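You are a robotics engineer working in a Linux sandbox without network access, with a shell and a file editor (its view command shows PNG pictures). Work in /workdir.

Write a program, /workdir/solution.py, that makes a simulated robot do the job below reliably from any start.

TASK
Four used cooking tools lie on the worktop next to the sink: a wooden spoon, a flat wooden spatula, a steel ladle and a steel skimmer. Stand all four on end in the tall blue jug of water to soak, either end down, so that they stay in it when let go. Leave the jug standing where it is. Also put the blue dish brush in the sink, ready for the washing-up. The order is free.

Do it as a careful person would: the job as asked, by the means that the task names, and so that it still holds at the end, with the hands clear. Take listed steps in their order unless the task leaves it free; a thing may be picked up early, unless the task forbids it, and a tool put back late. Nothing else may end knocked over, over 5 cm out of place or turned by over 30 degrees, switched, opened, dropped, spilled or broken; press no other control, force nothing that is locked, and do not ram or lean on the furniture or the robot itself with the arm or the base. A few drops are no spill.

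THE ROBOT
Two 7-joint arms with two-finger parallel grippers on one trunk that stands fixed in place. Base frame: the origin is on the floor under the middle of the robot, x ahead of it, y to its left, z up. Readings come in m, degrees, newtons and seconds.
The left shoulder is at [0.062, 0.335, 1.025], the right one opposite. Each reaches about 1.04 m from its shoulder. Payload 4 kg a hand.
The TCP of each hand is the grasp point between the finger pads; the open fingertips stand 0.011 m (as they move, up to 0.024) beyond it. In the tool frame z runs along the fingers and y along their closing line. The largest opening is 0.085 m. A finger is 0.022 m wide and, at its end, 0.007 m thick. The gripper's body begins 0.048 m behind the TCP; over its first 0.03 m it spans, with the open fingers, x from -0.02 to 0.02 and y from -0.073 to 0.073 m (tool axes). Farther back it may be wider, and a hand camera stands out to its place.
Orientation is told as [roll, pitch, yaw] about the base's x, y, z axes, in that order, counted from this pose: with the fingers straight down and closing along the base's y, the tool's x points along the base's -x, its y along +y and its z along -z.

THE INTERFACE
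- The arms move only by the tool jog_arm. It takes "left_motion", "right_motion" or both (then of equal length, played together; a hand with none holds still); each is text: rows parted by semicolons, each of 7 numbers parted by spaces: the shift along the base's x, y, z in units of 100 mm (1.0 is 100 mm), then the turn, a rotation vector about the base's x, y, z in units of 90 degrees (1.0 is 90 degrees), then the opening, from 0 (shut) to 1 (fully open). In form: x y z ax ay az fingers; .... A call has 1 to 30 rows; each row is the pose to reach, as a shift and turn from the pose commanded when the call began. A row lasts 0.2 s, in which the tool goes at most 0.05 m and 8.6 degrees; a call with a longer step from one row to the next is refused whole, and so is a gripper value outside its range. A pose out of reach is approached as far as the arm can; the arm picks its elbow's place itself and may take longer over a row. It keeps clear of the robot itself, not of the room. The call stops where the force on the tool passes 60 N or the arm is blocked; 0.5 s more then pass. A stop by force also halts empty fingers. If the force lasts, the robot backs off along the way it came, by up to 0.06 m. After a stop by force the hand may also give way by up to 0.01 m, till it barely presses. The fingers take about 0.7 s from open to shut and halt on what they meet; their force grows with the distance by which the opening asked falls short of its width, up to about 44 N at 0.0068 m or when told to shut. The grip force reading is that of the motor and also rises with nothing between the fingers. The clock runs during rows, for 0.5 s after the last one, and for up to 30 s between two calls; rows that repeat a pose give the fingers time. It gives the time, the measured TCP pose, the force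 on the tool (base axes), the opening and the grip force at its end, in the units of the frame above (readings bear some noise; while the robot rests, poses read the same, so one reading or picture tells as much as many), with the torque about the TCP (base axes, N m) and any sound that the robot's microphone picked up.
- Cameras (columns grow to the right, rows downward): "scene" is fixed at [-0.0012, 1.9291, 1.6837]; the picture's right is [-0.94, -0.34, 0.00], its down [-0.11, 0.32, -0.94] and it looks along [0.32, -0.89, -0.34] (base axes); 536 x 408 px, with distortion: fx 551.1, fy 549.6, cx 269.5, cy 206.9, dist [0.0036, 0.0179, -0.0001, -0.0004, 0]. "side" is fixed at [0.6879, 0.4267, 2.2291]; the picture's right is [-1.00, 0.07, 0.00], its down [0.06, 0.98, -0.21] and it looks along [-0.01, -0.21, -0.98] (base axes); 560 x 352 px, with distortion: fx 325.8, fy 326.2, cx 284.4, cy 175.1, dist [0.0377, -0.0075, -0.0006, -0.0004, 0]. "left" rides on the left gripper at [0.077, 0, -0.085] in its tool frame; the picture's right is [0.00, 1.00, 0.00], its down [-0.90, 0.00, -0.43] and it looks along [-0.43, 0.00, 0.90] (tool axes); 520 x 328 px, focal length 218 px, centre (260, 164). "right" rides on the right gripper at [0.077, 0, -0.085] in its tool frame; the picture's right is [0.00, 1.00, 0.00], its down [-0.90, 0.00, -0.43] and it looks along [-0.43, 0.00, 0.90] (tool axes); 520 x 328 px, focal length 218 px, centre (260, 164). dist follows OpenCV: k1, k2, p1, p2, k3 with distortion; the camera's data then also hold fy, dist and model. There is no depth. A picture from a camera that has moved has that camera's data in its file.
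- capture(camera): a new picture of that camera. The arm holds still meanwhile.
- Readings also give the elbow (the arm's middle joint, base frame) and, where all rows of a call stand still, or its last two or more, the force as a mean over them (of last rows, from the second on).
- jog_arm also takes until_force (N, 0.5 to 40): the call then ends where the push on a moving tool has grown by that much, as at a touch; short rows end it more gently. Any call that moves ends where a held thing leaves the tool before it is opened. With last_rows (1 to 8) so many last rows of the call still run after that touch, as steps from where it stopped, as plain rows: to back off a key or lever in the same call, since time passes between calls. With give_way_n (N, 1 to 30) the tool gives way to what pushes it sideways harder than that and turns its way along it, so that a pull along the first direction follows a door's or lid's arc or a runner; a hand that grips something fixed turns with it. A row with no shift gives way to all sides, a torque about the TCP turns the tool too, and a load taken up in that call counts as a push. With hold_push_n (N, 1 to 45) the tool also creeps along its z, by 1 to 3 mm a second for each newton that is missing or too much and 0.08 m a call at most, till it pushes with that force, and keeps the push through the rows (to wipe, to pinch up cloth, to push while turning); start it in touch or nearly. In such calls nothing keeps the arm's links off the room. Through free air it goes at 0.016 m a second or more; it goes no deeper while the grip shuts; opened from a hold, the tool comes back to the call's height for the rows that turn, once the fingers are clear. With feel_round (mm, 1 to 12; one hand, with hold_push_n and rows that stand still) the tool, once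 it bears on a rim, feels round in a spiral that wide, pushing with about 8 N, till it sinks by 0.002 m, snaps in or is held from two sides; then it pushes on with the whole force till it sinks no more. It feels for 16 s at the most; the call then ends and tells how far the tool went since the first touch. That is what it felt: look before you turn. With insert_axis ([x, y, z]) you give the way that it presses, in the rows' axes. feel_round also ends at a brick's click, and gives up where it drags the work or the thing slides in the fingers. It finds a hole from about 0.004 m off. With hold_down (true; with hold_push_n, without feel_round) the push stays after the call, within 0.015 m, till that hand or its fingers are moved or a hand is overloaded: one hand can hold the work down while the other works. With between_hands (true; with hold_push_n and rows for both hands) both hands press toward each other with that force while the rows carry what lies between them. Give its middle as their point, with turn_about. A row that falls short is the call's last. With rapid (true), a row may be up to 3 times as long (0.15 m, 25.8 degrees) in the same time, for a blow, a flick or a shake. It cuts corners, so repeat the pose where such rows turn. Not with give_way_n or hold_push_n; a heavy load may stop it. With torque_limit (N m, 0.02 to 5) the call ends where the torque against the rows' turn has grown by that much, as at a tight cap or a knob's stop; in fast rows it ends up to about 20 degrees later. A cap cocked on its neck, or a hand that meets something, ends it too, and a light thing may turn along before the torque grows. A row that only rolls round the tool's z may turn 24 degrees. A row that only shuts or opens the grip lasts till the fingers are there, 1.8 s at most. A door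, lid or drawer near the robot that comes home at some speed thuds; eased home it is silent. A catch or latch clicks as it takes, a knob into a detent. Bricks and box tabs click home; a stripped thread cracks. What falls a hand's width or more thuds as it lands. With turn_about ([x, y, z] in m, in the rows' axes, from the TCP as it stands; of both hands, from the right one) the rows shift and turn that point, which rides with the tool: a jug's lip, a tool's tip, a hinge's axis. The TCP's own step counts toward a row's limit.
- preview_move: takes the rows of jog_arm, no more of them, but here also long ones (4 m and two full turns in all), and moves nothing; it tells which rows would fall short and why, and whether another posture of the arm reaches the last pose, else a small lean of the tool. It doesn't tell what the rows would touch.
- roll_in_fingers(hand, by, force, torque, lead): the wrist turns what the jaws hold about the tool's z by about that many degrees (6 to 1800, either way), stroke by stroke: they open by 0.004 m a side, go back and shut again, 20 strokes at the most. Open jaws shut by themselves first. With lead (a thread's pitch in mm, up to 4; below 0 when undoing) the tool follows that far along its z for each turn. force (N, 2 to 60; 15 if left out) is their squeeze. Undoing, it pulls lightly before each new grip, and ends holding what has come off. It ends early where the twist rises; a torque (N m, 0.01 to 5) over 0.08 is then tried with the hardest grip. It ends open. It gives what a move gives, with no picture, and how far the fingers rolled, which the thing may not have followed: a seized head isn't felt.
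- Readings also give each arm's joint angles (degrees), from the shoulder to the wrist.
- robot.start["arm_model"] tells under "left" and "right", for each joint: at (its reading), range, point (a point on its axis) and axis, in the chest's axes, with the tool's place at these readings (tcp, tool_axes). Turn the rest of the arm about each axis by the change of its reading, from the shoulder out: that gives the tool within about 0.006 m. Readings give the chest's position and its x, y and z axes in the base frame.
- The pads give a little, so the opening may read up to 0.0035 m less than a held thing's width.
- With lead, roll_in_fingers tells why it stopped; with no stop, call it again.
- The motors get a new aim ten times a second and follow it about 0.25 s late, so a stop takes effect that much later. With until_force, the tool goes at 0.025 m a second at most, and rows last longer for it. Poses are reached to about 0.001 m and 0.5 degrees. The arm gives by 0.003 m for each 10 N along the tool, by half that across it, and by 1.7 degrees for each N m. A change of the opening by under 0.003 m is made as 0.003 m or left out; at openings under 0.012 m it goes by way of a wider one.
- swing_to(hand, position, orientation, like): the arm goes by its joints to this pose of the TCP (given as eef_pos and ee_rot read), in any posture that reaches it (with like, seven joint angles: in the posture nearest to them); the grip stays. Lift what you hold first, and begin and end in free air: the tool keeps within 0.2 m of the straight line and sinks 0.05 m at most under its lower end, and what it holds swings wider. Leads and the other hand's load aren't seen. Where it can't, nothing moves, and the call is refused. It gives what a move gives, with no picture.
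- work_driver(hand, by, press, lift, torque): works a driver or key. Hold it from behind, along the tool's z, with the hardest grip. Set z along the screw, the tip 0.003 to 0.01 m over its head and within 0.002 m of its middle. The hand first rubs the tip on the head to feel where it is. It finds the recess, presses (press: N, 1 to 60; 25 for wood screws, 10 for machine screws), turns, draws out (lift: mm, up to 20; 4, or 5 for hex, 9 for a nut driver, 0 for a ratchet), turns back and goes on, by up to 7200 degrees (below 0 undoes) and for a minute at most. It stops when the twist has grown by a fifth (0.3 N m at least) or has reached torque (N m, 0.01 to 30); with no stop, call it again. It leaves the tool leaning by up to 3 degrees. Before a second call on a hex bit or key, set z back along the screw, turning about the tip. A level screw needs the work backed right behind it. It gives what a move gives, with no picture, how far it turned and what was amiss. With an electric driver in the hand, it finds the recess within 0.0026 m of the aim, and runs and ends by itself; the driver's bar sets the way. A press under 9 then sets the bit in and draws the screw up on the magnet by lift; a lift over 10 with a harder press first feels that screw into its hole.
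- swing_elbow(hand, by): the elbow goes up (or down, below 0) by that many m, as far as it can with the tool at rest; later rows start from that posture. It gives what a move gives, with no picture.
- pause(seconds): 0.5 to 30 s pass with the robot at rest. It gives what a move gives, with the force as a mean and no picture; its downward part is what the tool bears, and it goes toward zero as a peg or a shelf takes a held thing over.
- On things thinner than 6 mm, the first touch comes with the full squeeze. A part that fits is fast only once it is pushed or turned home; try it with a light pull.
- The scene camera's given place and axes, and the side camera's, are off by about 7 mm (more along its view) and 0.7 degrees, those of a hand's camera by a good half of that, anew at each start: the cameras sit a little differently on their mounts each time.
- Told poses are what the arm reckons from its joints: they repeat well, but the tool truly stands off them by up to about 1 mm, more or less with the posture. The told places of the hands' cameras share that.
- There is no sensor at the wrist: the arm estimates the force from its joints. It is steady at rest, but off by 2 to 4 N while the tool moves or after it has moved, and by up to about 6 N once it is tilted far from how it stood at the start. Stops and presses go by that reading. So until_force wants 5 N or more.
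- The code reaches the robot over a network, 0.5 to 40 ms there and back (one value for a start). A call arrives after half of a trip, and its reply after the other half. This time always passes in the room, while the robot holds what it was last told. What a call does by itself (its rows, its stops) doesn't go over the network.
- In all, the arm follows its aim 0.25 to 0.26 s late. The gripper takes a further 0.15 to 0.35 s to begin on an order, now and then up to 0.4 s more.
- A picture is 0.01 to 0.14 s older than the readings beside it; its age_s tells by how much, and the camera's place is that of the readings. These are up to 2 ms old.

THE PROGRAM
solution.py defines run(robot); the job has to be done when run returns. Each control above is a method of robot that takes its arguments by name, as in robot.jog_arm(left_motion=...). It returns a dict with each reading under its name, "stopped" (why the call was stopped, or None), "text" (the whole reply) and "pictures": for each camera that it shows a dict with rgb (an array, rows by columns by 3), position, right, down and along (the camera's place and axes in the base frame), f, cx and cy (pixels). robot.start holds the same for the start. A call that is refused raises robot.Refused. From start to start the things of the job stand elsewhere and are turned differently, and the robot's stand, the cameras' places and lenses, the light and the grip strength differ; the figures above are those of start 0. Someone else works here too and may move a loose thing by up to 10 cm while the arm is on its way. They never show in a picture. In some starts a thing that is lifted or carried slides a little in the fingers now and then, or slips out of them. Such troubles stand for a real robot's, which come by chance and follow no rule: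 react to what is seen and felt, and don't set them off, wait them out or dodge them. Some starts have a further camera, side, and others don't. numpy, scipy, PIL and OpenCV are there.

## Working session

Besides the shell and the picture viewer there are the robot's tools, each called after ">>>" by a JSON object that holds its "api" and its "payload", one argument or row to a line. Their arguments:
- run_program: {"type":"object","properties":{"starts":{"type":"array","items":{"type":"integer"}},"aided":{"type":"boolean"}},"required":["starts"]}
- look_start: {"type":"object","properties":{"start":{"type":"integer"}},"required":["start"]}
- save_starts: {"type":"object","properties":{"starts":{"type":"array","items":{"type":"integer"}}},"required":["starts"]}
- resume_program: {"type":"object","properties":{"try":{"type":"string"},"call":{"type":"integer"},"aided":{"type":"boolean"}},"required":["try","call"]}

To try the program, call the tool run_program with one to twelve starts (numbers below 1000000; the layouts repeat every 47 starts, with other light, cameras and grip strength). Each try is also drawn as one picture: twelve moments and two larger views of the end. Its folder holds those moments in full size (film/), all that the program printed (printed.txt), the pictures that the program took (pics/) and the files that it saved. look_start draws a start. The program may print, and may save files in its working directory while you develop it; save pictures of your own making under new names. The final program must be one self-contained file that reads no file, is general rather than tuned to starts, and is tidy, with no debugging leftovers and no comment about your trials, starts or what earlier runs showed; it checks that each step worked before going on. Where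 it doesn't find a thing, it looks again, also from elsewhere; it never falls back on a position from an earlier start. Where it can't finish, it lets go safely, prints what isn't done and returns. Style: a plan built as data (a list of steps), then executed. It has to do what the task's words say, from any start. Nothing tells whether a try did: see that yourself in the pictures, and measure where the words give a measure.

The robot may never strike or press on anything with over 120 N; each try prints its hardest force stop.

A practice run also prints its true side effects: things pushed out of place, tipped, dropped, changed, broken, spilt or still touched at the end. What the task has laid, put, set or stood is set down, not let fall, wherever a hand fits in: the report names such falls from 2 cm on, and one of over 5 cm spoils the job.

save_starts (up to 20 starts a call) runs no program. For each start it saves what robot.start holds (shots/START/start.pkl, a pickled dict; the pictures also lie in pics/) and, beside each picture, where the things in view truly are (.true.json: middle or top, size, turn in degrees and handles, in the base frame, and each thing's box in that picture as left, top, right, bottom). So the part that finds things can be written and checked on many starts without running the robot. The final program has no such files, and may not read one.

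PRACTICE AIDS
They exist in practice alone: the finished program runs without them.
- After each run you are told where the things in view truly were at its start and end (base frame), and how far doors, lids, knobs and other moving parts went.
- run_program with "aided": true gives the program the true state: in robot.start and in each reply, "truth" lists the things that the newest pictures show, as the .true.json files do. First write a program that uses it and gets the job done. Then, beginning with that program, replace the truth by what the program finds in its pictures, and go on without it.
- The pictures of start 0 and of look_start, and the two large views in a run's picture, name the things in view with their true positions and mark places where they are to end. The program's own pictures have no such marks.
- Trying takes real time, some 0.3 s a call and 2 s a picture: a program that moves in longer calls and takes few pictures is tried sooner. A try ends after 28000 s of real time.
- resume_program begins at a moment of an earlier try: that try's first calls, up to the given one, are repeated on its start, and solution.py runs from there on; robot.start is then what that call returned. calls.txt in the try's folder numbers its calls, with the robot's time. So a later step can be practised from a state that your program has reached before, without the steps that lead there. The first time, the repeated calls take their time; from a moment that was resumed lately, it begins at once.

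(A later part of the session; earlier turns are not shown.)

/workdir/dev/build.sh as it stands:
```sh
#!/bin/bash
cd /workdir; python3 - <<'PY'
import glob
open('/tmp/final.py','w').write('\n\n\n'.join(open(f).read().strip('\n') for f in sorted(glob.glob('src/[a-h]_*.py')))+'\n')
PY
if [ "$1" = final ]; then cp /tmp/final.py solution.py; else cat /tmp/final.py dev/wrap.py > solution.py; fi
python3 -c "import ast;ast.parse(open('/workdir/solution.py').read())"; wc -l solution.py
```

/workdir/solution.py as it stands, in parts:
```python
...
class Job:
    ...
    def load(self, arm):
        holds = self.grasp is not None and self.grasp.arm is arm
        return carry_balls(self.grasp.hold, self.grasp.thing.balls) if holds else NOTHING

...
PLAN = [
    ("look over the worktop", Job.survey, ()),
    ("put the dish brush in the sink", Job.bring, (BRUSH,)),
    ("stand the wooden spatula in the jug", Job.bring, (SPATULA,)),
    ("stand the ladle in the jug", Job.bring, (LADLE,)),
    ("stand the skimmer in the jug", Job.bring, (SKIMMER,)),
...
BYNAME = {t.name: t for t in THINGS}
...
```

>>> {"api": "run_program", "payload": {
  "starts": [73,116,141,143,98,104,108,112,121,100,110,118],
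  "aided": true
}}

```text
start 73: the program ran to its end; ended at 245 s after 69 calls; force stops 0; side effects: none; picture: runs/024_start73/film.png
truly, at the start (base frame, m): wooden spoon middle [0.667, 0.078, 0.904], turned 0.0 degrees; enamel jug middle [0.977, -0.334, 0.995], turned -30.0 degrees; wooden spatula middle [0.557, 0.023, 0.904], turned 0.0 degrees; ladle middle [0.675, -0.299, 0.913], turned 158.0 degrees; skimmer middle [0.577, -0.258, 0.902], turned 0.0 degrees; dish brush middle [0.946, -0.085, 0.92], turned -80.0 degrees; sink bowl inside top [0.767, 0.49, 0.73], turned -90.0 degrees
truly, at the end (base frame, m): wooden spoon middle [0.667, 0.078, 0.904], turned 0.0 degrees; enamel jug middle [0.977, -0.334, 0.995], turned -30.0 degrees; wooden spatula middle [0.557, 0.023, 0.904], turned 0.0 degrees; ladle middle [0.675, -0.299, 0.913], turned 158.0 degrees; skimmer middle [0.577, -0.258, 0.902], turned 0.0 degrees; dish brush middle [0.773, 0.41, 0.75], turned 30.0 degrees; sink bowl inside top [0.767, 0.49, 0.73], turned -90.0 degrees
truly, parts that move: tap lever turns from 0 (shut) to 40 (open) degrees: -0 at the start, -0 to -0 on the way, -0 at the end; tap spout turns from 0 (shut) to 60 (open) degrees: 0 at the start, 0 to 0 on the way, 0 at the end
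calls 69 pics 15 t 245.1 troubles: {'dish brush is not where it was': 1}

start 116: the program ran to its end; ended at 164 s after 54 calls; force stops 0; side effects: none; picture: runs/024_start116/film.png
truly, at the start (base frame, m): wooden spoon middle [0.667, 0.028, 0.904], turned 0.0 degrees; enamel jug middle [0.935, -0.391, 0.995], turned 74.0 degrees; wooden spatula middle [0.557, -0.027, 0.904], turned 0.0 degrees; ladle middle [0.675, -0.349, 0.913], turned 158.0 degrees; skimmer middle [0.577, -0.308, 0.902], turned 0.0 degrees; dish brush middle [0.955, -0.165, 0.92], turned -74.0 degrees; sink bowl inside top [0.767, 0.44, 0.73], turned -90.0 degrees
truly, at the end (base frame, m): wooden spoon middle [0.667, 0.028, 0.904], turned 0.0 degrees; enamel jug middle [0.935, -0.391, 0.995], turned 74.0 degrees; wooden spatula middle [0.557, -0.027, 0.904], turned 0.0 degrees; ladle middle [0.675, -0.349, 0.913], turned 158.0 degrees; skimmer middle [0.577, -0.308, 0.902], turned 0.0 degrees; dish brush middle [0.76, 0.361, 0.75], turned -30.0 degrees; sink bowl inside top [0.767, 0.44, 0.73], turned -90.0 degrees
truly, parts that move: tap lever turns from 0 (shut) to 40 (open) degrees: -0 at the start, -0 to -0 on the way, -0 at the end; tap spout turns from 0 (shut) to 60 (open) degrees: 0 at the start, 0 to 0 on the way, 0 at the end
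calls 54 pics 13 t 163.6 troubles: {}

start 141: the program ran to its end; ended at 110 s after 41 calls; force stops 0; side effects: none; picture: runs/024_start141/film.png
truly, at the start (base frame, m): wooden spoon middle [0.667, 0.228, 0.904], turned 0.0 degrees; enamel jug middle [1.03, -0.081, 0.995], turned 43.0 degrees; wooden spatula middle [0.557, 0.173, 0.904], turned 0.0 degrees; ladle middle [0.675, -0.149, 0.913], turned 158.0 degrees; skimmer middle [0.577, -0.108, 0.902], turned 0.0 degrees; dish brush middle [0.838, 0.209, 0.92], turned -104.0 degrees; sink bowl inside top [0.767, 0.64, 0.73], turned -90.0 degrees
truly, at the end (base frame, m): wooden spoon middle [0.667, 0.228, 0.904], turned 0.0 degrees; enamel jug middle [1.03, -0.081, 0.995], turned 43.0 degrees; wooden spatula middle [0.557, 0.173, 0.904], turned 0.0 degrees; ladle middle [0.675, -0.149, 0.913], turned 158.0 degrees; skimmer middle [0.577, -0.108, 0.902], turned 0.0 degrees; dish brush middle [0.768, 0.601, 0.75], turned -49.0 degrees; sink bowl inside top [0.767, 0.64, 0.73], turned -90.0 degrees
truly, parts that move: tap lever turns from 0 (shut) to 40 (open) degrees: -0 at the start, -0 to -0 on the way, -0 at the end; tap spout turns from 0 (shut) to 60 (open) degrees: 0 at the start, 0 to 0 on the way, 0 at the end
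calls 41 pics 11 t 109.7 troubles: {}

start 143: the program ran to its end; ended at 110 s after 39 calls; force stops 0; side effects: none; picture: runs/024_start143/film.png
truly, at the start (base frame, m): wooden spoon middle [0.667, 0.028, 0.904], turned 0.0 degrees; enamel jug middle [0.945, -0.245, 0.995], turned 153.0 degrees; wooden spatula middle [0.557, -0.027, 0.904], turned 0.0 degrees; ladle middle [0.675, -0.349, 0.913], turned 158.0 degrees; skimmer middle [0.577, -0.308, 0.902], turned 0.0 degrees; dish brush middle [0.877, 0.075, 0.921], turned -80.0 degrees; sink bowl inside top [0.767, 0.44, 0.73], turned -90.0 degrees
truly, at the end (base frame, m): wooden spoon middle [0.667, 0.028, 0.904], turned 0.0 degrees; enamel jug middle [0.945, -0.245, 0.995], turned 153.0 degrees; wooden spatula middle [0.557, -0.027, 0.904], turned 0.0 degrees; ladle middle [0.675, -0.349, 0.913], turned 158.0 degrees; skimmer middle [0.577, -0.308, 0.902], turned 0.0 degrees; dish brush middle [0.763, 0.362, 0.75], turned -35.0 degrees; sink bowl inside top [0.767, 0.44, 0.73], turned -90.0 degrees
truly, parts that move: tap lever turns from 0 (shut) to 40 (open) degrees: -0 at the start, -0 to -0 on the way, -0 at the end; tap spout turns from 0 (shut) to 60 (open) degrees: 0 at the start, 0 to 0 on the way, 0 at the end
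calls 39 pics 11 t 109.9 troubles: {}

start 98: the program ran to its end; ended at 110 s after 43 calls; force stops 0; side effects: none; picture: runs/024_start98/film.png
truly, at the start (base frame, m): wooden spoon middle [0.717, 0.028, 0.904], turned 0.0 degrees; enamel jug middle [0.988, -0.096, 0.995], turned -76.0 degrees; wooden spatula middle [0.607, -0.027, 0.904], turned 0.0 degrees; ladle middle [0.725, -0.349, 0.913], turned 158.0 degrees; skimmer middle [0.627, -0.308, 0.902], turned 0.0 degrees; dish brush middle [0.861, 0.038, 0.92], turned 87.0 degrees; sink bowl inside top [0.817, 0.44, 0.73], turned -90.0 degrees
truly, at the end (base frame, m): wooden spoon middle [0.717, 0.028, 0.904], turned 0.0 degrees; enamel jug middle [0.988, -0.096, 0.995], turned -76.0 degrees; wooden spatula middle [0.607, -0.027, 0.904], turned 0.0 degrees; ladle middle [0.725, -0.349, 0.913], turned 158.0 degrees; skimmer middle [0.627, -0.308, 0.902], turned 0.0 degrees; dish brush middle [0.812, 0.357, 0.75], turned -177.0 degrees; sink bowl inside top [0.817, 0.44, 0.73], turned -90.0 degrees
truly, parts that move: tap lever turns from 0 (shut) to 40 (open) degrees: -0 at the start, -0 to -0 on the way, -0 at the end; tap spout turns from 0 (shut) to 60 (open) degrees: 0 at the start, 0 to 0 on the way, 0 at the end; right sink unit sink cupboard door turns from 0 (shut) to 94 (open) degrees: 0 at the start, 0 to 0 on the way, 0 at the end
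calls 43 pics 11 t 109.5 troubles: {}

start 104: the program ran to its end; ended at 115 s after 44 calls; force stops 0; side effects: none; picture: runs/024_start104/film.png
truly, at the start (base frame, m): wooden spoon middle [0.667, 0.028, 0.904], turned 0.0 degrees; enamel jug middle [0.97, -0.212, 0.995], turned -54.0 degrees; wooden spatula middle [0.557, -0.027, 0.904], turned 0.0 degrees; ladle middle [0.675, -0.349, 0.913], turned 158.0 degrees; skimmer middle [0.577, -0.308, 0.902], turned 0.0 degrees; dish brush middle [0.799, -0.03, 0.92], turned -110.0 degrees; sink bowl inside top [0.767, 0.44, 0.73], turned -90.0 degrees
truly, at the end (base frame, m): wooden spoon middle [0.667, 0.028, 0.904], turned 0.0 degrees; enamel jug middle [0.97, -0.212, 0.995], turned -54.0 degrees; wooden spatula middle [0.557, -0.027, 0.904], turned 0.0 degrees; ladle middle [0.675, -0.349, 0.913], turned 158.0 degrees; skimmer middle [0.577, -0.308, 0.902], turned 0.0 degrees; dish brush middle [0.765, 0.404, 0.75], turned -50.0 degrees; sink bowl inside top [0.767, 0.44, 0.73], turned -90.0 degrees
truly, parts that move: tap spout turns from 0 (shut) to 60 (open) degrees: 0 at the start, 0 to 0 on the way, 0 at the end; tap lever turns from 0 (shut) to 40 (open) degrees: -0 at the start, -0 to -0 on the way, -0 at the end
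calls 44 pics 11 t 115.4 troubles: {}

start 108: the program ran to its end; ended at 127 s after 51 calls; force stops 0; side effects: none; picture: runs/024_start108/film.png
truly, at the start (base frame, m): wooden spoon middle [0.717, 0.078, 0.904], turned 0.0 degrees; enamel jug middle [0.992, -0.143, 0.995], turned -29.0 degrees; wooden spatula middle [0.607, 0.023, 0.904], turned 0.0 degrees; ladle middle [0.725, -0.299, 0.913], turned 158.0 degrees; skimmer middle [0.627, -0.258, 0.902], turned 0.0 degrees; dish brush middle [0.892, 0.092, 0.92], turned 107.0 degrees; sink bowl inside top [0.817, 0.49, 0.73], turned -90.0 degrees
truly, at the end (base frame, m): wooden spoon middle [0.717, 0.078, 0.904], turned 0.0 degrees; enamel jug middle [0.992, -0.143, 0.995], turned -29.0 degrees; wooden spatula middle [0.607, 0.023, 0.904], turned 0.0 degrees; ladle middle [0.725, -0.299, 0.913], turned 158.0 degrees; skimmer middle [0.627, -0.258, 0.902], turned 0.0 degrees; dish brush middle [0.818, 0.445, 0.75], turned -146.0 degrees; sink bowl inside top [0.817, 0.49, 0.73], turned -90.0 degrees
truly, parts that move: tap lever turns from 0 (shut) to 40 (open) degrees: -0 at the start, -0 to -0 on the way, -0 at the end; tap spout turns from 0 (shut) to 60 (open) degrees: 0 at the start, 0 to 0 on the way, 0 at the end; right sink unit sink cupboard door turns from 0 (shut) to 94 (open) degrees: 0 at the start, 0 to 0 on the way, 0 at the end
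calls 51 pics 13 t 127.0 troubles: {'dish brush is not where it was': 1}

start 112: the program ran to its end; ended at 120 s after 43 calls; force stops 0; side effects: none; picture: runs/024_start112/film.png
truly, at the start (base frame, m): wooden spoon middle [0.667, 0.028, 0.904], turned 0.0 degrees; enamel jug middle [0.909, -0.344, 0.995], turned 132.0 degrees; wooden spatula middle [0.557, -0.027, 0.904], turned 0.0 degrees; ladle middle [0.675, -0.349, 0.913], turned 158.0 degrees; skimmer middle [0.577, -0.308, 0.902], turned 0.0 degrees; dish brush middle [0.925, -0.06, 0.92], turned -6.0 degrees; sink bowl inside top [0.767, 0.44, 0.73], turned -90.0 degrees
truly, at the end (base frame, m): wooden spoon middle [0.667, 0.028, 0.904], turned 0.0 degrees; enamel jug middle [0.909, -0.344, 0.995], turned 132.0 degrees; wooden spatula middle [0.557, -0.027, 0.904], turned 0.0 degrees; ladle middle [0.675, -0.349, 0.913], turned 158.0 degrees; skimmer middle [0.577, -0.308, 0.902], turned 0.0 degrees; dish brush middle [0.768, 0.441, 0.75], turned 82.0 degrees; sink bowl inside top [0.767, 0.44, 0.73], turned -90.0 degrees
truly, parts that move: tap lever turns from 0 (shut) to 40 (open) degrees: -0 at the start, -0 to -0 on the way, -0 at the end; tap spout turns from 0 (shut) to 60 (open) degrees: 0 at the start, 0 to 0 on the way, 0 at the end
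calls 43 pics 11 t 120.0 troubles: {}

start 121: the program ran to its end; ended at 154 s after 62 calls; force stops 0; side effects: none; picture: runs/024_start121/film.png
truly, at the start (base frame, m): wooden spoon middle [0.717, 0.078, 0.904], turned 0.0 degrees; enamel jug middle [0.961, -0.134, 0.995], turned 1.0 degrees; wooden spatula middle [0.607, 0.023, 0.904], turned 0.0 degrees; ladle middle [0.725, -0.299, 0.913], turned 158.0 degrees; skimmer middle [0.627, -0.258, 0.902], turned 0.0 degrees; dish brush middle [0.977, -0.011, 0.92], turned -10.0 degrees; sink bowl inside top [0.817, 0.49, 0.73], turned -90.0 degrees
truly, at the end (base frame, m): wooden spoon middle [0.717, 0.078, 0.904], turned 0.0 degrees; enamel jug middle [0.961, -0.134, 0.995], turned 1.0 degrees; wooden spatula middle [0.607, 0.023, 0.904], turned 0.0 degrees; ladle middle [0.725, -0.299, 0.913], turned 158.0 degrees; skimmer middle [0.627, -0.258, 0.902], turned 0.0 degrees; dish brush middle [0.815, 0.363, 0.75], turned -14.0 degrees; sink bowl inside top [0.817, 0.49, 0.73], turned -90.0 degrees
truly, parts that move: tap lever turns from 0 (shut) to 40 (open) degrees: -0 at the start, -0 to -0 on the way, -0 at the end; tap spout turns from 0 (shut) to 60 (open) degrees: 0 at the start, 0 to 0 on the way, 0 at the end
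calls 62 pics 13 t 154.1 troubles: {}

start 100: the program ran to its end; ended at 118 s after 45 calls; force stops 0; side effects: none; picture: runs/024_start100/film.png
truly, at the start (base frame, m): wooden spoon middle [0.667, 0.028, 0.904], turned 0.0 degrees; enamel jug middle [0.904, -0.367, 0.995], turned 8.0 degrees; wooden spatula middle [0.557, -0.027, 0.904], turned 0.0 degrees; ladle middle [0.675, -0.349, 0.913], turned 158.0 degrees; skimmer middle [0.577, -0.308, 0.902], turned 0.0 degrees; dish brush middle [0.913, -0.075, 0.92], turned 14.0 degrees; sink bowl inside top [0.767, 0.44, 0.73], turned -90.0 degrees
truly, at the end (base frame, m): wooden spoon middle [0.667, 0.028, 0.904], turned 0.0 degrees; enamel jug middle [0.904, -0.367, 0.995], turned 8.0 degrees; wooden spatula middle [0.557, -0.027, 0.904], turned 0.0 degrees; ladle middle [0.675, -0.349, 0.913], turned 158.0 degrees; skimmer middle [0.577, -0.308, 0.902], turned 0.0 degrees; dish brush middle [0.763, 0.444, 0.75], turned 71.0 degrees; sink bowl inside top [0.767, 0.44, 0.73], turned -90.0 degrees
truly, parts that move: tap lever turns from 0 (shut) to 40 (open) degrees: -0 at the start, -0 to -0 on the way, -0 at the end; tap spout turns from 0 (shut) to 60 (open) degrees: 0 at the start, 0 to 0 on the way, 0 at the end
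calls 45 pics 11 t 117.6 troubles: {}

start 110: the program ran to its end; ended at 118 s after 42 calls; force stops 0; side effects: none; picture: runs/024_start110/film.png
truly, at the start (base frame, m): wooden spoon middle [0.717, -0.022, 0.904], turned 0.0 degrees; enamel jug middle [0.962, -0.318, 0.995], turned -54.0 degrees; wooden spatula middle [0.607, -0.077, 0.904], turned 0.0 degrees; ladle middle [0.725, -0.399, 0.913], turned 158.0 degrees; skimmer middle [0.627, -0.358, 0.902], turned 0.0 degrees; dish brush middle [0.929, -0.058, 0.92], turned 105.0 degrees; sink bowl inside top [0.817, 0.39, 0.73], turned -90.0 degrees
truly, at the end (base frame, m): wooden spoon middle [0.717, -0.022, 0.904], turned 0.0 degrees; enamel jug middle [0.962, -0.318, 0.995], turned -54.0 degrees; wooden spatula middle [0.607, -0.077, 0.904], turned 0.0 degrees; ladle middle [0.725, -0.399, 0.913], turned 158.0 degrees; skimmer middle [0.627, -0.358, 0.902], turned 0.0 degrees; dish brush middle [0.811, 0.394, 0.75], turned -133.0 degrees; sink bowl inside top [0.817, 0.39, 0.73], turned -90.0 degrees
truly, parts that move: tap lever turns from 0 (shut) to 40 (open) degrees: -0 at the start, -0 to -0 on the way, -0 at the end; tap spout turns from 0 (shut) to 60 (open) degrees: 0 at the start, 0 to 0 on the way, 0 at the end
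calls 42 pics 11 t 117.5 troubles: {}

start 118: the program ran to its end; ended at 111 s after 43 calls; force stops 0; side effects: none; picture: runs/024_start118/film.png
truly, at the start (base frame, m): wooden spoon middle [0.667, -0.022, 0.904], turned 0.0 degrees; enamel jug middle [0.863, -0.401, 0.995], turned -71.0 degrees; wooden spatula middle [0.557, -0.077, 0.904], turned 0.0 degrees; ladle middle [0.675, -0.399, 0.913], turned 158.0 degrees; skimmer middle [0.577, -0.358, 0.902], turned 0.0 degrees; dish brush middle [0.871, -0.044, 0.92], turned 109.0 degrees; sink bowl inside top [0.767, 0.39, 0.73], turned -90.0 degrees
truly, at the end (base frame, m): wooden spoon middle [0.667, -0.022, 0.904], turned 0.0 degrees; enamel jug middle [0.863, -0.401, 0.995], turned -71.0 degrees; wooden spatula middle [0.557, -0.077, 0.904], turned 0.0 degrees; ladle middle [0.675, -0.399, 0.913], turned 158.0 degrees; skimmer middle [0.577, -0.358, 0.902], turned 0.0 degrees; dish brush middle [0.762, 0.355, 0.75], turned 107.0 degrees; sink bowl inside top [0.767, 0.39, 0.73], turned -90.0 degrees
truly, parts that move: tap lever turns from 0 (shut) to 40 (open) degrees: -0 at the start, -0 to -0 on the way, -0 at the end; tap spout turns from 0 (shut) to 60 (open) degrees: 0 at the start, 0 to 0 on the way, 0 at the end
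calls 43 pics 11 t 111.3 troubles: {}
```

```bash
cd /workdir; for d in runs/024_*; do echo "== $d"; grep -h "move brush\|taken\|felt\|truth\|still False\|REFUSED" $d/log.txt | cut -c17-130 | awk '!(/move/ && p==$0){print} {p=$0}' | tr -s ' ' | tr '\n' ';' | cut -c1-620; echo; done; dev/build.sh; echo 'PLAN[1:6]=[PLAN[4]]' >> solution.py
```

```text
== runs/024_start100
 move brush left [ 0.15 1. 50. -16. -15. ] 1.8s; move brush left [ 0.15 1. 50. -16. -15. ] 2.0s; felt [-1. 0. 4.] [-2.1, 0.8, 1.1]; taken w 0.0179 51.5; felt [-1. -0. 21.] [1.5, 1.3, -1.1];

== runs/024_start104
 move brush left [ 0.16 1. 10. 24. 0. ] 1.5s; felt [-1. 1. 7.] [1.0, 0.3, 3.4]; taken w 0.0163 52.7; felt [-0. -0. 31.] [1.7, -2.5, 3.4];

== runs/024_start108
 move brush left [ 0.17 -1. 20. 24. 0. ] 0.5s; move brush left [ 0.17 -1. 20. 24. 0. ] 0.4s; (truth: dish brush [0.892, 0.092, 0.92] -> [0.857, 0.036, 0.92] 108.0 4 ); still False [-45. 52. 0.] yaw2 tilt4; move brush left [ 0.17 -1. 20. 24. 0. ] 0.4s; (truth: dish brush [0.857, 0.036, 0.92] -> [0.841, 0.008, 0.92] 108.0 0 ); move brush left [ 0.16 -1. 30. 16. 0. ] 0.4s; taken w 0.0168 46.4; felt [ 1. 0. 32.] [0.8, 1.7, 0.3];

== runs/024_start110
 move brush left [ 0.16 -1. 50. 16. 15. ] 0.6s; felt [-1. -0. 6.] [-1.8, 0.6, 4.7]; taken w 0.0167 44.5; felt [ 0. -1. 19.] [-1.6, 0.3, 1.0];

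== runs/024_start112
 move brush left [ 0.15 1. 50. -24. 0. ] 1.6s; move brush left [ 0.15 1. 50. -24. 0. ] 2.0s; taken w 0.0189 44.9; felt [ 1. -1. 24.] [-0.7, -0.7, 2.9];

== runs/024_start116
 move brush right [ 0.16 1. 5. 40. 0. ] relay to [-0.056 -0.38 0.9 ] 11.1s; move brush right [ 0.16 1. 5. 40. 0. ] relay to [-0.055 -0.38 0.9 ] 12.5s; taken w 0.0144 49.6; felt [ 1. 1. 28.] [0.4, -2.2, 2.3]; move brush left [ 0.16 1. 30. 8. 0. ] 1.1s; (truth: dish brush [0.955, -0.165, 0.92] -> [0.744, -0.06, 0.92] -83.0 0 ); move brush left [ 0.15 1. 30. 8. 0. ] 1.3s; felt [-0. -0. 7.] [0.7, 1.8, 1.0]; taken w 0.0168 49.4; felt [ 1. 0. 33.] [0.9, 0.2, -1.5];

== runs/024_start118
 move brush left [ 0.17 -1. 40. 16. 0. ] 0.4s; taken w 0.0173 46.2; felt [ 1. 0. 32.] [0.1, -3.2, 0.8];

== runs/024_start121
 move brush left [ 0.11 1. 55. 0. 0. ] relay to [-0.063 -0.44 0.9 ] 5.0s; move brush left [ 0.11 1. 55. 0. 0. ] relay to [-0.063 -0.439 0.9 ] 5.6s; taken w 0.0216 42.2; felt [-0. -0. 32.] [-0.9, -1.6, 1.6]; move brush left [ 0.15 1. 40. -8. 0. ] 0.5s; (truth: dish brush [0.977, -0.011, 0.92] -> [0.871, 0.036, 0.92] -9.0 0 ); move brush left [ 0.15 1. 40. -8. 0. ] 0.5s; taken w 0.0168 42.8; felt [ 1. 1. 32.] [-1.7, -1.8, 2.0];

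== runs/024_start141
 move brush left [ 0.16 1. 0. 24. 0. ] 0.4s; taken w 0.0164 43.8; felt [ 0. -0. 31.] [-1.1, 1.3, 1.8];

== runs/024_start143
 move brush left [ 0.16 1. 30. 24. 0. ] 0.4s; taken w 0.0165 51.7; felt [ 1. -1. 31.] [-1.7, -3.1, 5.4];

== runs/024_start73
 move brush right [ 0.16 1. 0. 48. 0. ] relay to [-0.043 -0.377 0.9 ] 11.5s; move brush right [ 0.14 -1. 5. -40. 0. ] relay to [-0.042 -0.377 0.9 ] 18.7s; still False [-1. 0. 0.] yaw-0 tilt0; move brush right [ 0.14 -1. 5. -40. 0. ] relay to [-0.042 -0.377 0.9 ] 22.1s; move brush right [ 0.16 1. 0. 48. 0. ] relay to [-0.044 -0.377 0.9 ] 13.5s; felt [-1. -1. 7.] [-1.2, -2.2, 1.3]; taken w 0.0148 46.3; felt [ 1. -0. 31.] [0.5, -1.5, 0.3]; move brush left [ 0.16 1. 30. 8. 0. ] 0.7s; (truth: dish brush [0.946, -0.085, 0.92] -> [0.75, -0.002, 0.92] -86.0 0 ); move brush left [ 0.16 1. 30. 8. 0. ] 0.8s; taken w 0.016 4

== runs/024_start98
 move brush left [ 0.17 -1. 20. 24. 15. ] 0.4s; move brush left [ 0.17 -1. 20. 24. 15. ] 0.5s; felt [-0. -0. 7.] [0.0, -0.9, 3.1]; taken w 0.0173 51.6; felt [ 1. -0. 32.] [0.9, -1.4, 0.1];

1892 solution.py
```

>>> {"api": "resume_program", "payload": {
  "try": "023_start0",
  "call": 240,
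  "aided": true
}}

```text
start 0: the program ran to its end; ended at 691 s after 45 calls; force stops 0; side effects: none; picture: runs/025_start0/film.png
truly, at the start (base frame, m): wooden spoon middle [0.667, 0.228, 0.904], turned 0.0 degrees; enamel jug middle [1.03, -0.081, 0.995], turned 43.0 degrees; wooden spatula middle [0.557, 0.173, 0.904], turned 0.0 degrees; ladle middle [0.675, -0.149, 0.913], turned 158.0 degrees; skimmer middle [0.577, -0.108, 0.902], turned 0.0 degrees; dish brush middle [0.838, 0.209, 0.92], turned -104.0 degrees; sink bowl inside top [0.767, 0.64, 0.73], turned -90.0 degrees
truly, at the end (base frame, m): wooden spoon middle [1.015, -0.119, 1.05], turned -60.0 degrees; enamel jug middle [1.03, -0.081, 0.995], turned 43.0 degrees; wooden spatula middle [1.029, -0.081, 1.054], turned -7.0 degrees; ladle middle [1.01, -0.073, 1.051], turned 23.0 degrees; skimmer middle [0.984, 0.068, 0.902], turned -42.0 degrees; dish brush middle [0.764, 0.554, 0.75], turned -34.0 degrees; sink bowl inside top [0.767, 0.64, 0.73], turned -90.0 degrees
truly, parts that move: tap lever turns from 0 (shut) to 40 (open) degrees: -0 at the start, -0 to -0 on the way, -0 at the end; tap spout turns from 0 (shut) to 60 (open) degrees: 0 at the start, 0 to 0 on the way, 0 at the end; sink unit cupboard door turns from 0 (shut) to 94 (open) degrees: 0 at the start, 0 to 0 on the way, 0 at the end
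calls 45 pics 21 t 691.1 troubles: {}
```

```bash
cd /workdir; cat runs/025_start0/log.txt | cut -c1-170; cat runs/025_start0/printed.txt; tail -3 solution.py
```

```text
   8   586 p4     kitchen [8.8 4.2 0.2] 2.8s
   8   586 p4     jug [ -0.8   3.8 -43. ] c0.62
  16   604 p8     jug [-0.  1. -3.] c0.68
  16   604 p8     lying brush search None  2.0s
  16   604 p8     lying spatula search None  2.4s
  16   604 p8     lying spoon search None  2.3s
  16   604 p8     lying ladle search [ -82. -131.  138.] yaw65 tilt157 c0.26 2.8s
  16   604 p8     lying skimmer search None  2.9s
  16   604 p8   SEARCH skimmer
  24   634 p12    jug [-0.3  0.8 -3. ] c0.60
  24   634 p12    lying skimmer search None  2.8s
  33   658 p16    jug [ 0.   0.6 -3. ] c0.53
  33   658 p16    lying ladle search None  3.0s
  33   658 p16    lying skimmer search None  2.8s
  41   677 p20    jug [-0.4  0.6 -3. ] c0.64
  41   677 p20    lying skimmer search None  2.7s
  44   686 p21    soaking skimmer None 
  44   686 p21    soaking skimmer [-97.  80. 169.] yaw-71 tilt90 az119
  44   686 p21    soaking skimmer [-96.  83. 168.] yaw-68 tilt90 az116
  44   686 p21    soaking skimmer [-168.  -31. -187.] yaw51 tilt90 az-3
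  44   686 p21  advance skimmer True
  45   691 p21  END cpu 37s
calls 45 pics 21 t 691.1 troubles: {}
    log('END cpu %.0fs'%(time.process_time()-t0))
    L=open('log.txt').read().splitlines(); print('calls',SPY.calls,'pics',SPY.n,'t',SPY.t,'troubles:',dict(__import__('collections').Counter(l.split('TROUBLE in ')[1].replace('advance ','').replace('the ','').replace('wooden ','')[:34] for l in L if 'TROUBLE' in l)))
PLAN[1:6]=[PLAN[4]]
```

```bash
cd /workdir; dev/build.sh; python3 - <<'E' >> solution.py
import pickle,glob
W=pickle.load(open(glob.glob('runs/023_start0/cap_058*')[0],'rb'))['world']
print('SOAK=',{n:p.round(4).tolist() for n,p in W['soaking'].items()})
print('''def seed(job):
    job.world.lying={}; job.world.soaking={BYNAME[n]:np.array(p) for n,p in SOAK.items()}
PLAN[1:6]=[('seed',seed,()),PLAN[4]]''')
E
tail -3 solution.py
```

```text
1892 solution.py
def seed(job):
    job.world.lying={}; job.world.soaking={BYNAME[n]:np.array(p) for n,p in SOAK.items()}
PLAN[1:6]=[('seed',seed,()),PLAN[4]]
```

>>> {"api": "resume_program", "payload": {
  "try": "023_start0",
  "call": 240,
  "aided": true
}}

```text
start 0: the program ran to its end; ended at 750 s after 77 calls; force stops 0; side effects: none; picture: runs/026_start0/film.png
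truly, at the start (base frame, m): wooden spoon middle [0.667, 0.228, 0.904], turned 0.0 degrees; enamel jug middle [1.03, -0.081, 0.995], turned 43.0 degrees; wooden spatula middle [0.557, 0.173, 0.904], turned 0.0 degrees; ladle middle [0.675, -0.149, 0.913], turned 158.0 degrees; skimmer middle [0.577, -0.108, 0.902], turned 0.0 degrees; dish brush middle [0.838, 0.209, 0.92], turned -104.0 degrees; sink bowl inside top [0.767, 0.64, 0.73], turned -90.0 degrees
truly, at the end (base frame, m): wooden spoon middle [1.01, -0.12, 1.05], turned -103.0 degrees; enamel jug middle [1.03, -0.082, 0.995], turned 43.0 degrees; wooden spatula middle [1.021, -0.077, 1.053], turned 2.0 degrees; ladle middle [1.007, -0.073, 1.051], turned 19.0 degrees; skimmer middle [1.03, -0.078, 1.062], turned 4.0 degrees; dish brush middle [0.764, 0.554, 0.75], turned -34.0 degrees; sink bowl inside top [0.767, 0.64, 0.73], turned -90.0 degrees
calls 77 pics 22 t 750.1 troubles: {}
```

```bash
cd /workdir; cat runs/026_start0/log.txt | cut -c1-170; dev/build.sh
```

```text
   8   586 p4     kitchen [6.7 4.7 0.1] 2.5s
   8   586 p4     jug [ -0.8   4.1 -43. ] c0.63
  16   604 p8     jug [-0.2  0.  -3. ] c0.65
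  16   604 p8     lying brush search None  1.8s
  16   604 p8     lying spatula search None  2.3s
  16   604 p8     lying spoon search None  2.1s
  16   604 p8     lying ladle search [ -76. -130.  138.] yaw65 tilt157 c0.26 2.6s
  16   604 p8     lying skimmer search None  2.8s
  16   604 p8   SEARCH skimmer
  24   632 p12    jug [-0.5 -0.  -3. ] c0.61
  24   632 p12    lying skimmer search [-1. -0.  0.] yaw1 tilt90 c0.36 2.9s
  26   642 p13    jug [-0.5  0.2 -3. ] c0.53
  26   642 p13    move skimmer right [ 0.06  1.   45.    0.    0.  ] relay to [-0.256 -0.943  0.902] 2.8s
  28   650 p14    lying skimmer search [-0. -2.  0.] yaw0 tilt90 c0.35 1.2s
  28   650 p14    move skimmer right [ 0.06  1.   45.    0.    0.  ] relay to [-0.254 -0.945  0.902] 2.2s
  29   655 p14    route 2 [  5.  58. -24.  42. -14.  36.  47.] [  9.  64. -11.  29. -20.  51.  45.] False 0.0s
  32   657 p15    still True [-0. -2.  0.] yaw0 tilt90
  36   666 p15    taken w 0.0118 43.7
  39   676 p15    felt [ 0.  1. 32.] [0.5, 0.6, 1.5]
  42   679 p15  advance skimmer False
  43   681 p15    route 4 [-20.  19.  -2. 120. -69.  44. 120.] [ -8.  34. -35.  91. -30. -23.  44.] False 0.0s
  48   688 p16     (truth: skimmer [0.984, 0.068, 0.902] -> [0.631, -0.177, 0.902] -43.0 90 )
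  48   688 p16    jug [-0.4  0.3 -3. ] c0.55
  48   688 p16    move skimmer right [0.22 1.   0.   0.   0.  ]  0.2s
  51   696 p17    lying skimmer search [ 1. -2.  0.] yaw-0 tilt90 c0.46 0.8s
  51   696 p17    move skimmer right [0.22 1.   0.   0.   0.  ]  0.2s
  54   700 p18    still True [ 1. -2.  0.] yaw-0 tilt90
  56   705 p18    felt [-0. -0.  6.] [0.6, 0.5, 1.7]
  58   708 p18    taken w 0.0118 43.7
  61   714 p19    hold [ 1. -0.  1.] yaw9 tilt180 -> [ 0. -0.  1.] yaw9 tilt180
  61   714 p19    jug [ 0.5  0.  -3. ] c0.57
  61   714 p19    insertion az114 lean12 risk6.3 0.6s
  65   718 p20    hold [ 0. -1.  0.] yaw14 tilt173 -> [-0. -1.  0.] yaw14 tilt173
  69   730 p21    below True
  70   733 p21    felt [-1.  1. 16.] [-0.5, 0.5, 1.2]
  73   740 p21    inserted True [   3.   46.   -2.   79. -140.   40.  161.]
  76   745 p22    soaking skimmer [ 2. -7.  4.] yaw34 tilt158 az60
  76   745 p22    soaking ladle [ 3.  8. -5.] yaw9 tilt157 az100
  76   745 p22    soaking spatula [-8.  2. 12.] yaw73 tilt157 az19
  76   745 p22    soaking spoon [ 2. -1. -2.] yaw53 tilt159 az-66
  76   745 p22  advance skimmer True
  77   750 p22  END cpu 34s
1892 solution.py
```

```bash
cd /workdir && ls src dev && wc -l src/*.py && grep -n "0.65" src/*.py && awk 'length>120{print FILENAME": "FNR}' src/*.py && cat dev/build.sh
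```

```text
dev:
aided_job.py
base.py
build.sh
collect.py
ed.py
hov.py
load.py
mc.py
mont.py
plantest.py
probe_brush.py
ptest.py
tconv.py
truth.py
vis.py
wrap.py

src:
a_head.py
b_shapes.py
c_arm.py
d_world.py
e_plan.py
f_view.py
g_fit.py
h_job.py
  117 src/a_head.py
  156 src/b_shapes.py
  131 src/c_arm.py
  120 src/d_world.py
  427 src/e_plan.py
  129 src/f_view.py
  237 src/g_fit.py
  478 src/h_job.py
 1795 total
src/h_job.py:28:            spots = carry(self.world.kitchen, level_grid((11, 13), 0.05).reshape(-1, 3) + [0, -0.65, WORKTOP])
src/h_job.py:299:        if not 0.65 < arm.width / thing.handle_width < 1.3:
#!/bin/bash
cd /workdir; python3 - <<'PY'
import glob
open('/tmp/final.py','w').write('\n\n\n'.join(open(f).read().strip('\n') for f in sorted(glob.glob('src/[a-h]_*.py')))+'\n')
PY
if [ "$1" = final ]; then cp /tmp/final.py solution.py; else cat /tmp/final.py dev/wrap.py > solution.py; fi
python3 -c "import ast;ast.parse(open('/workdir/solution.py').read())"; wc -l solution.py
```

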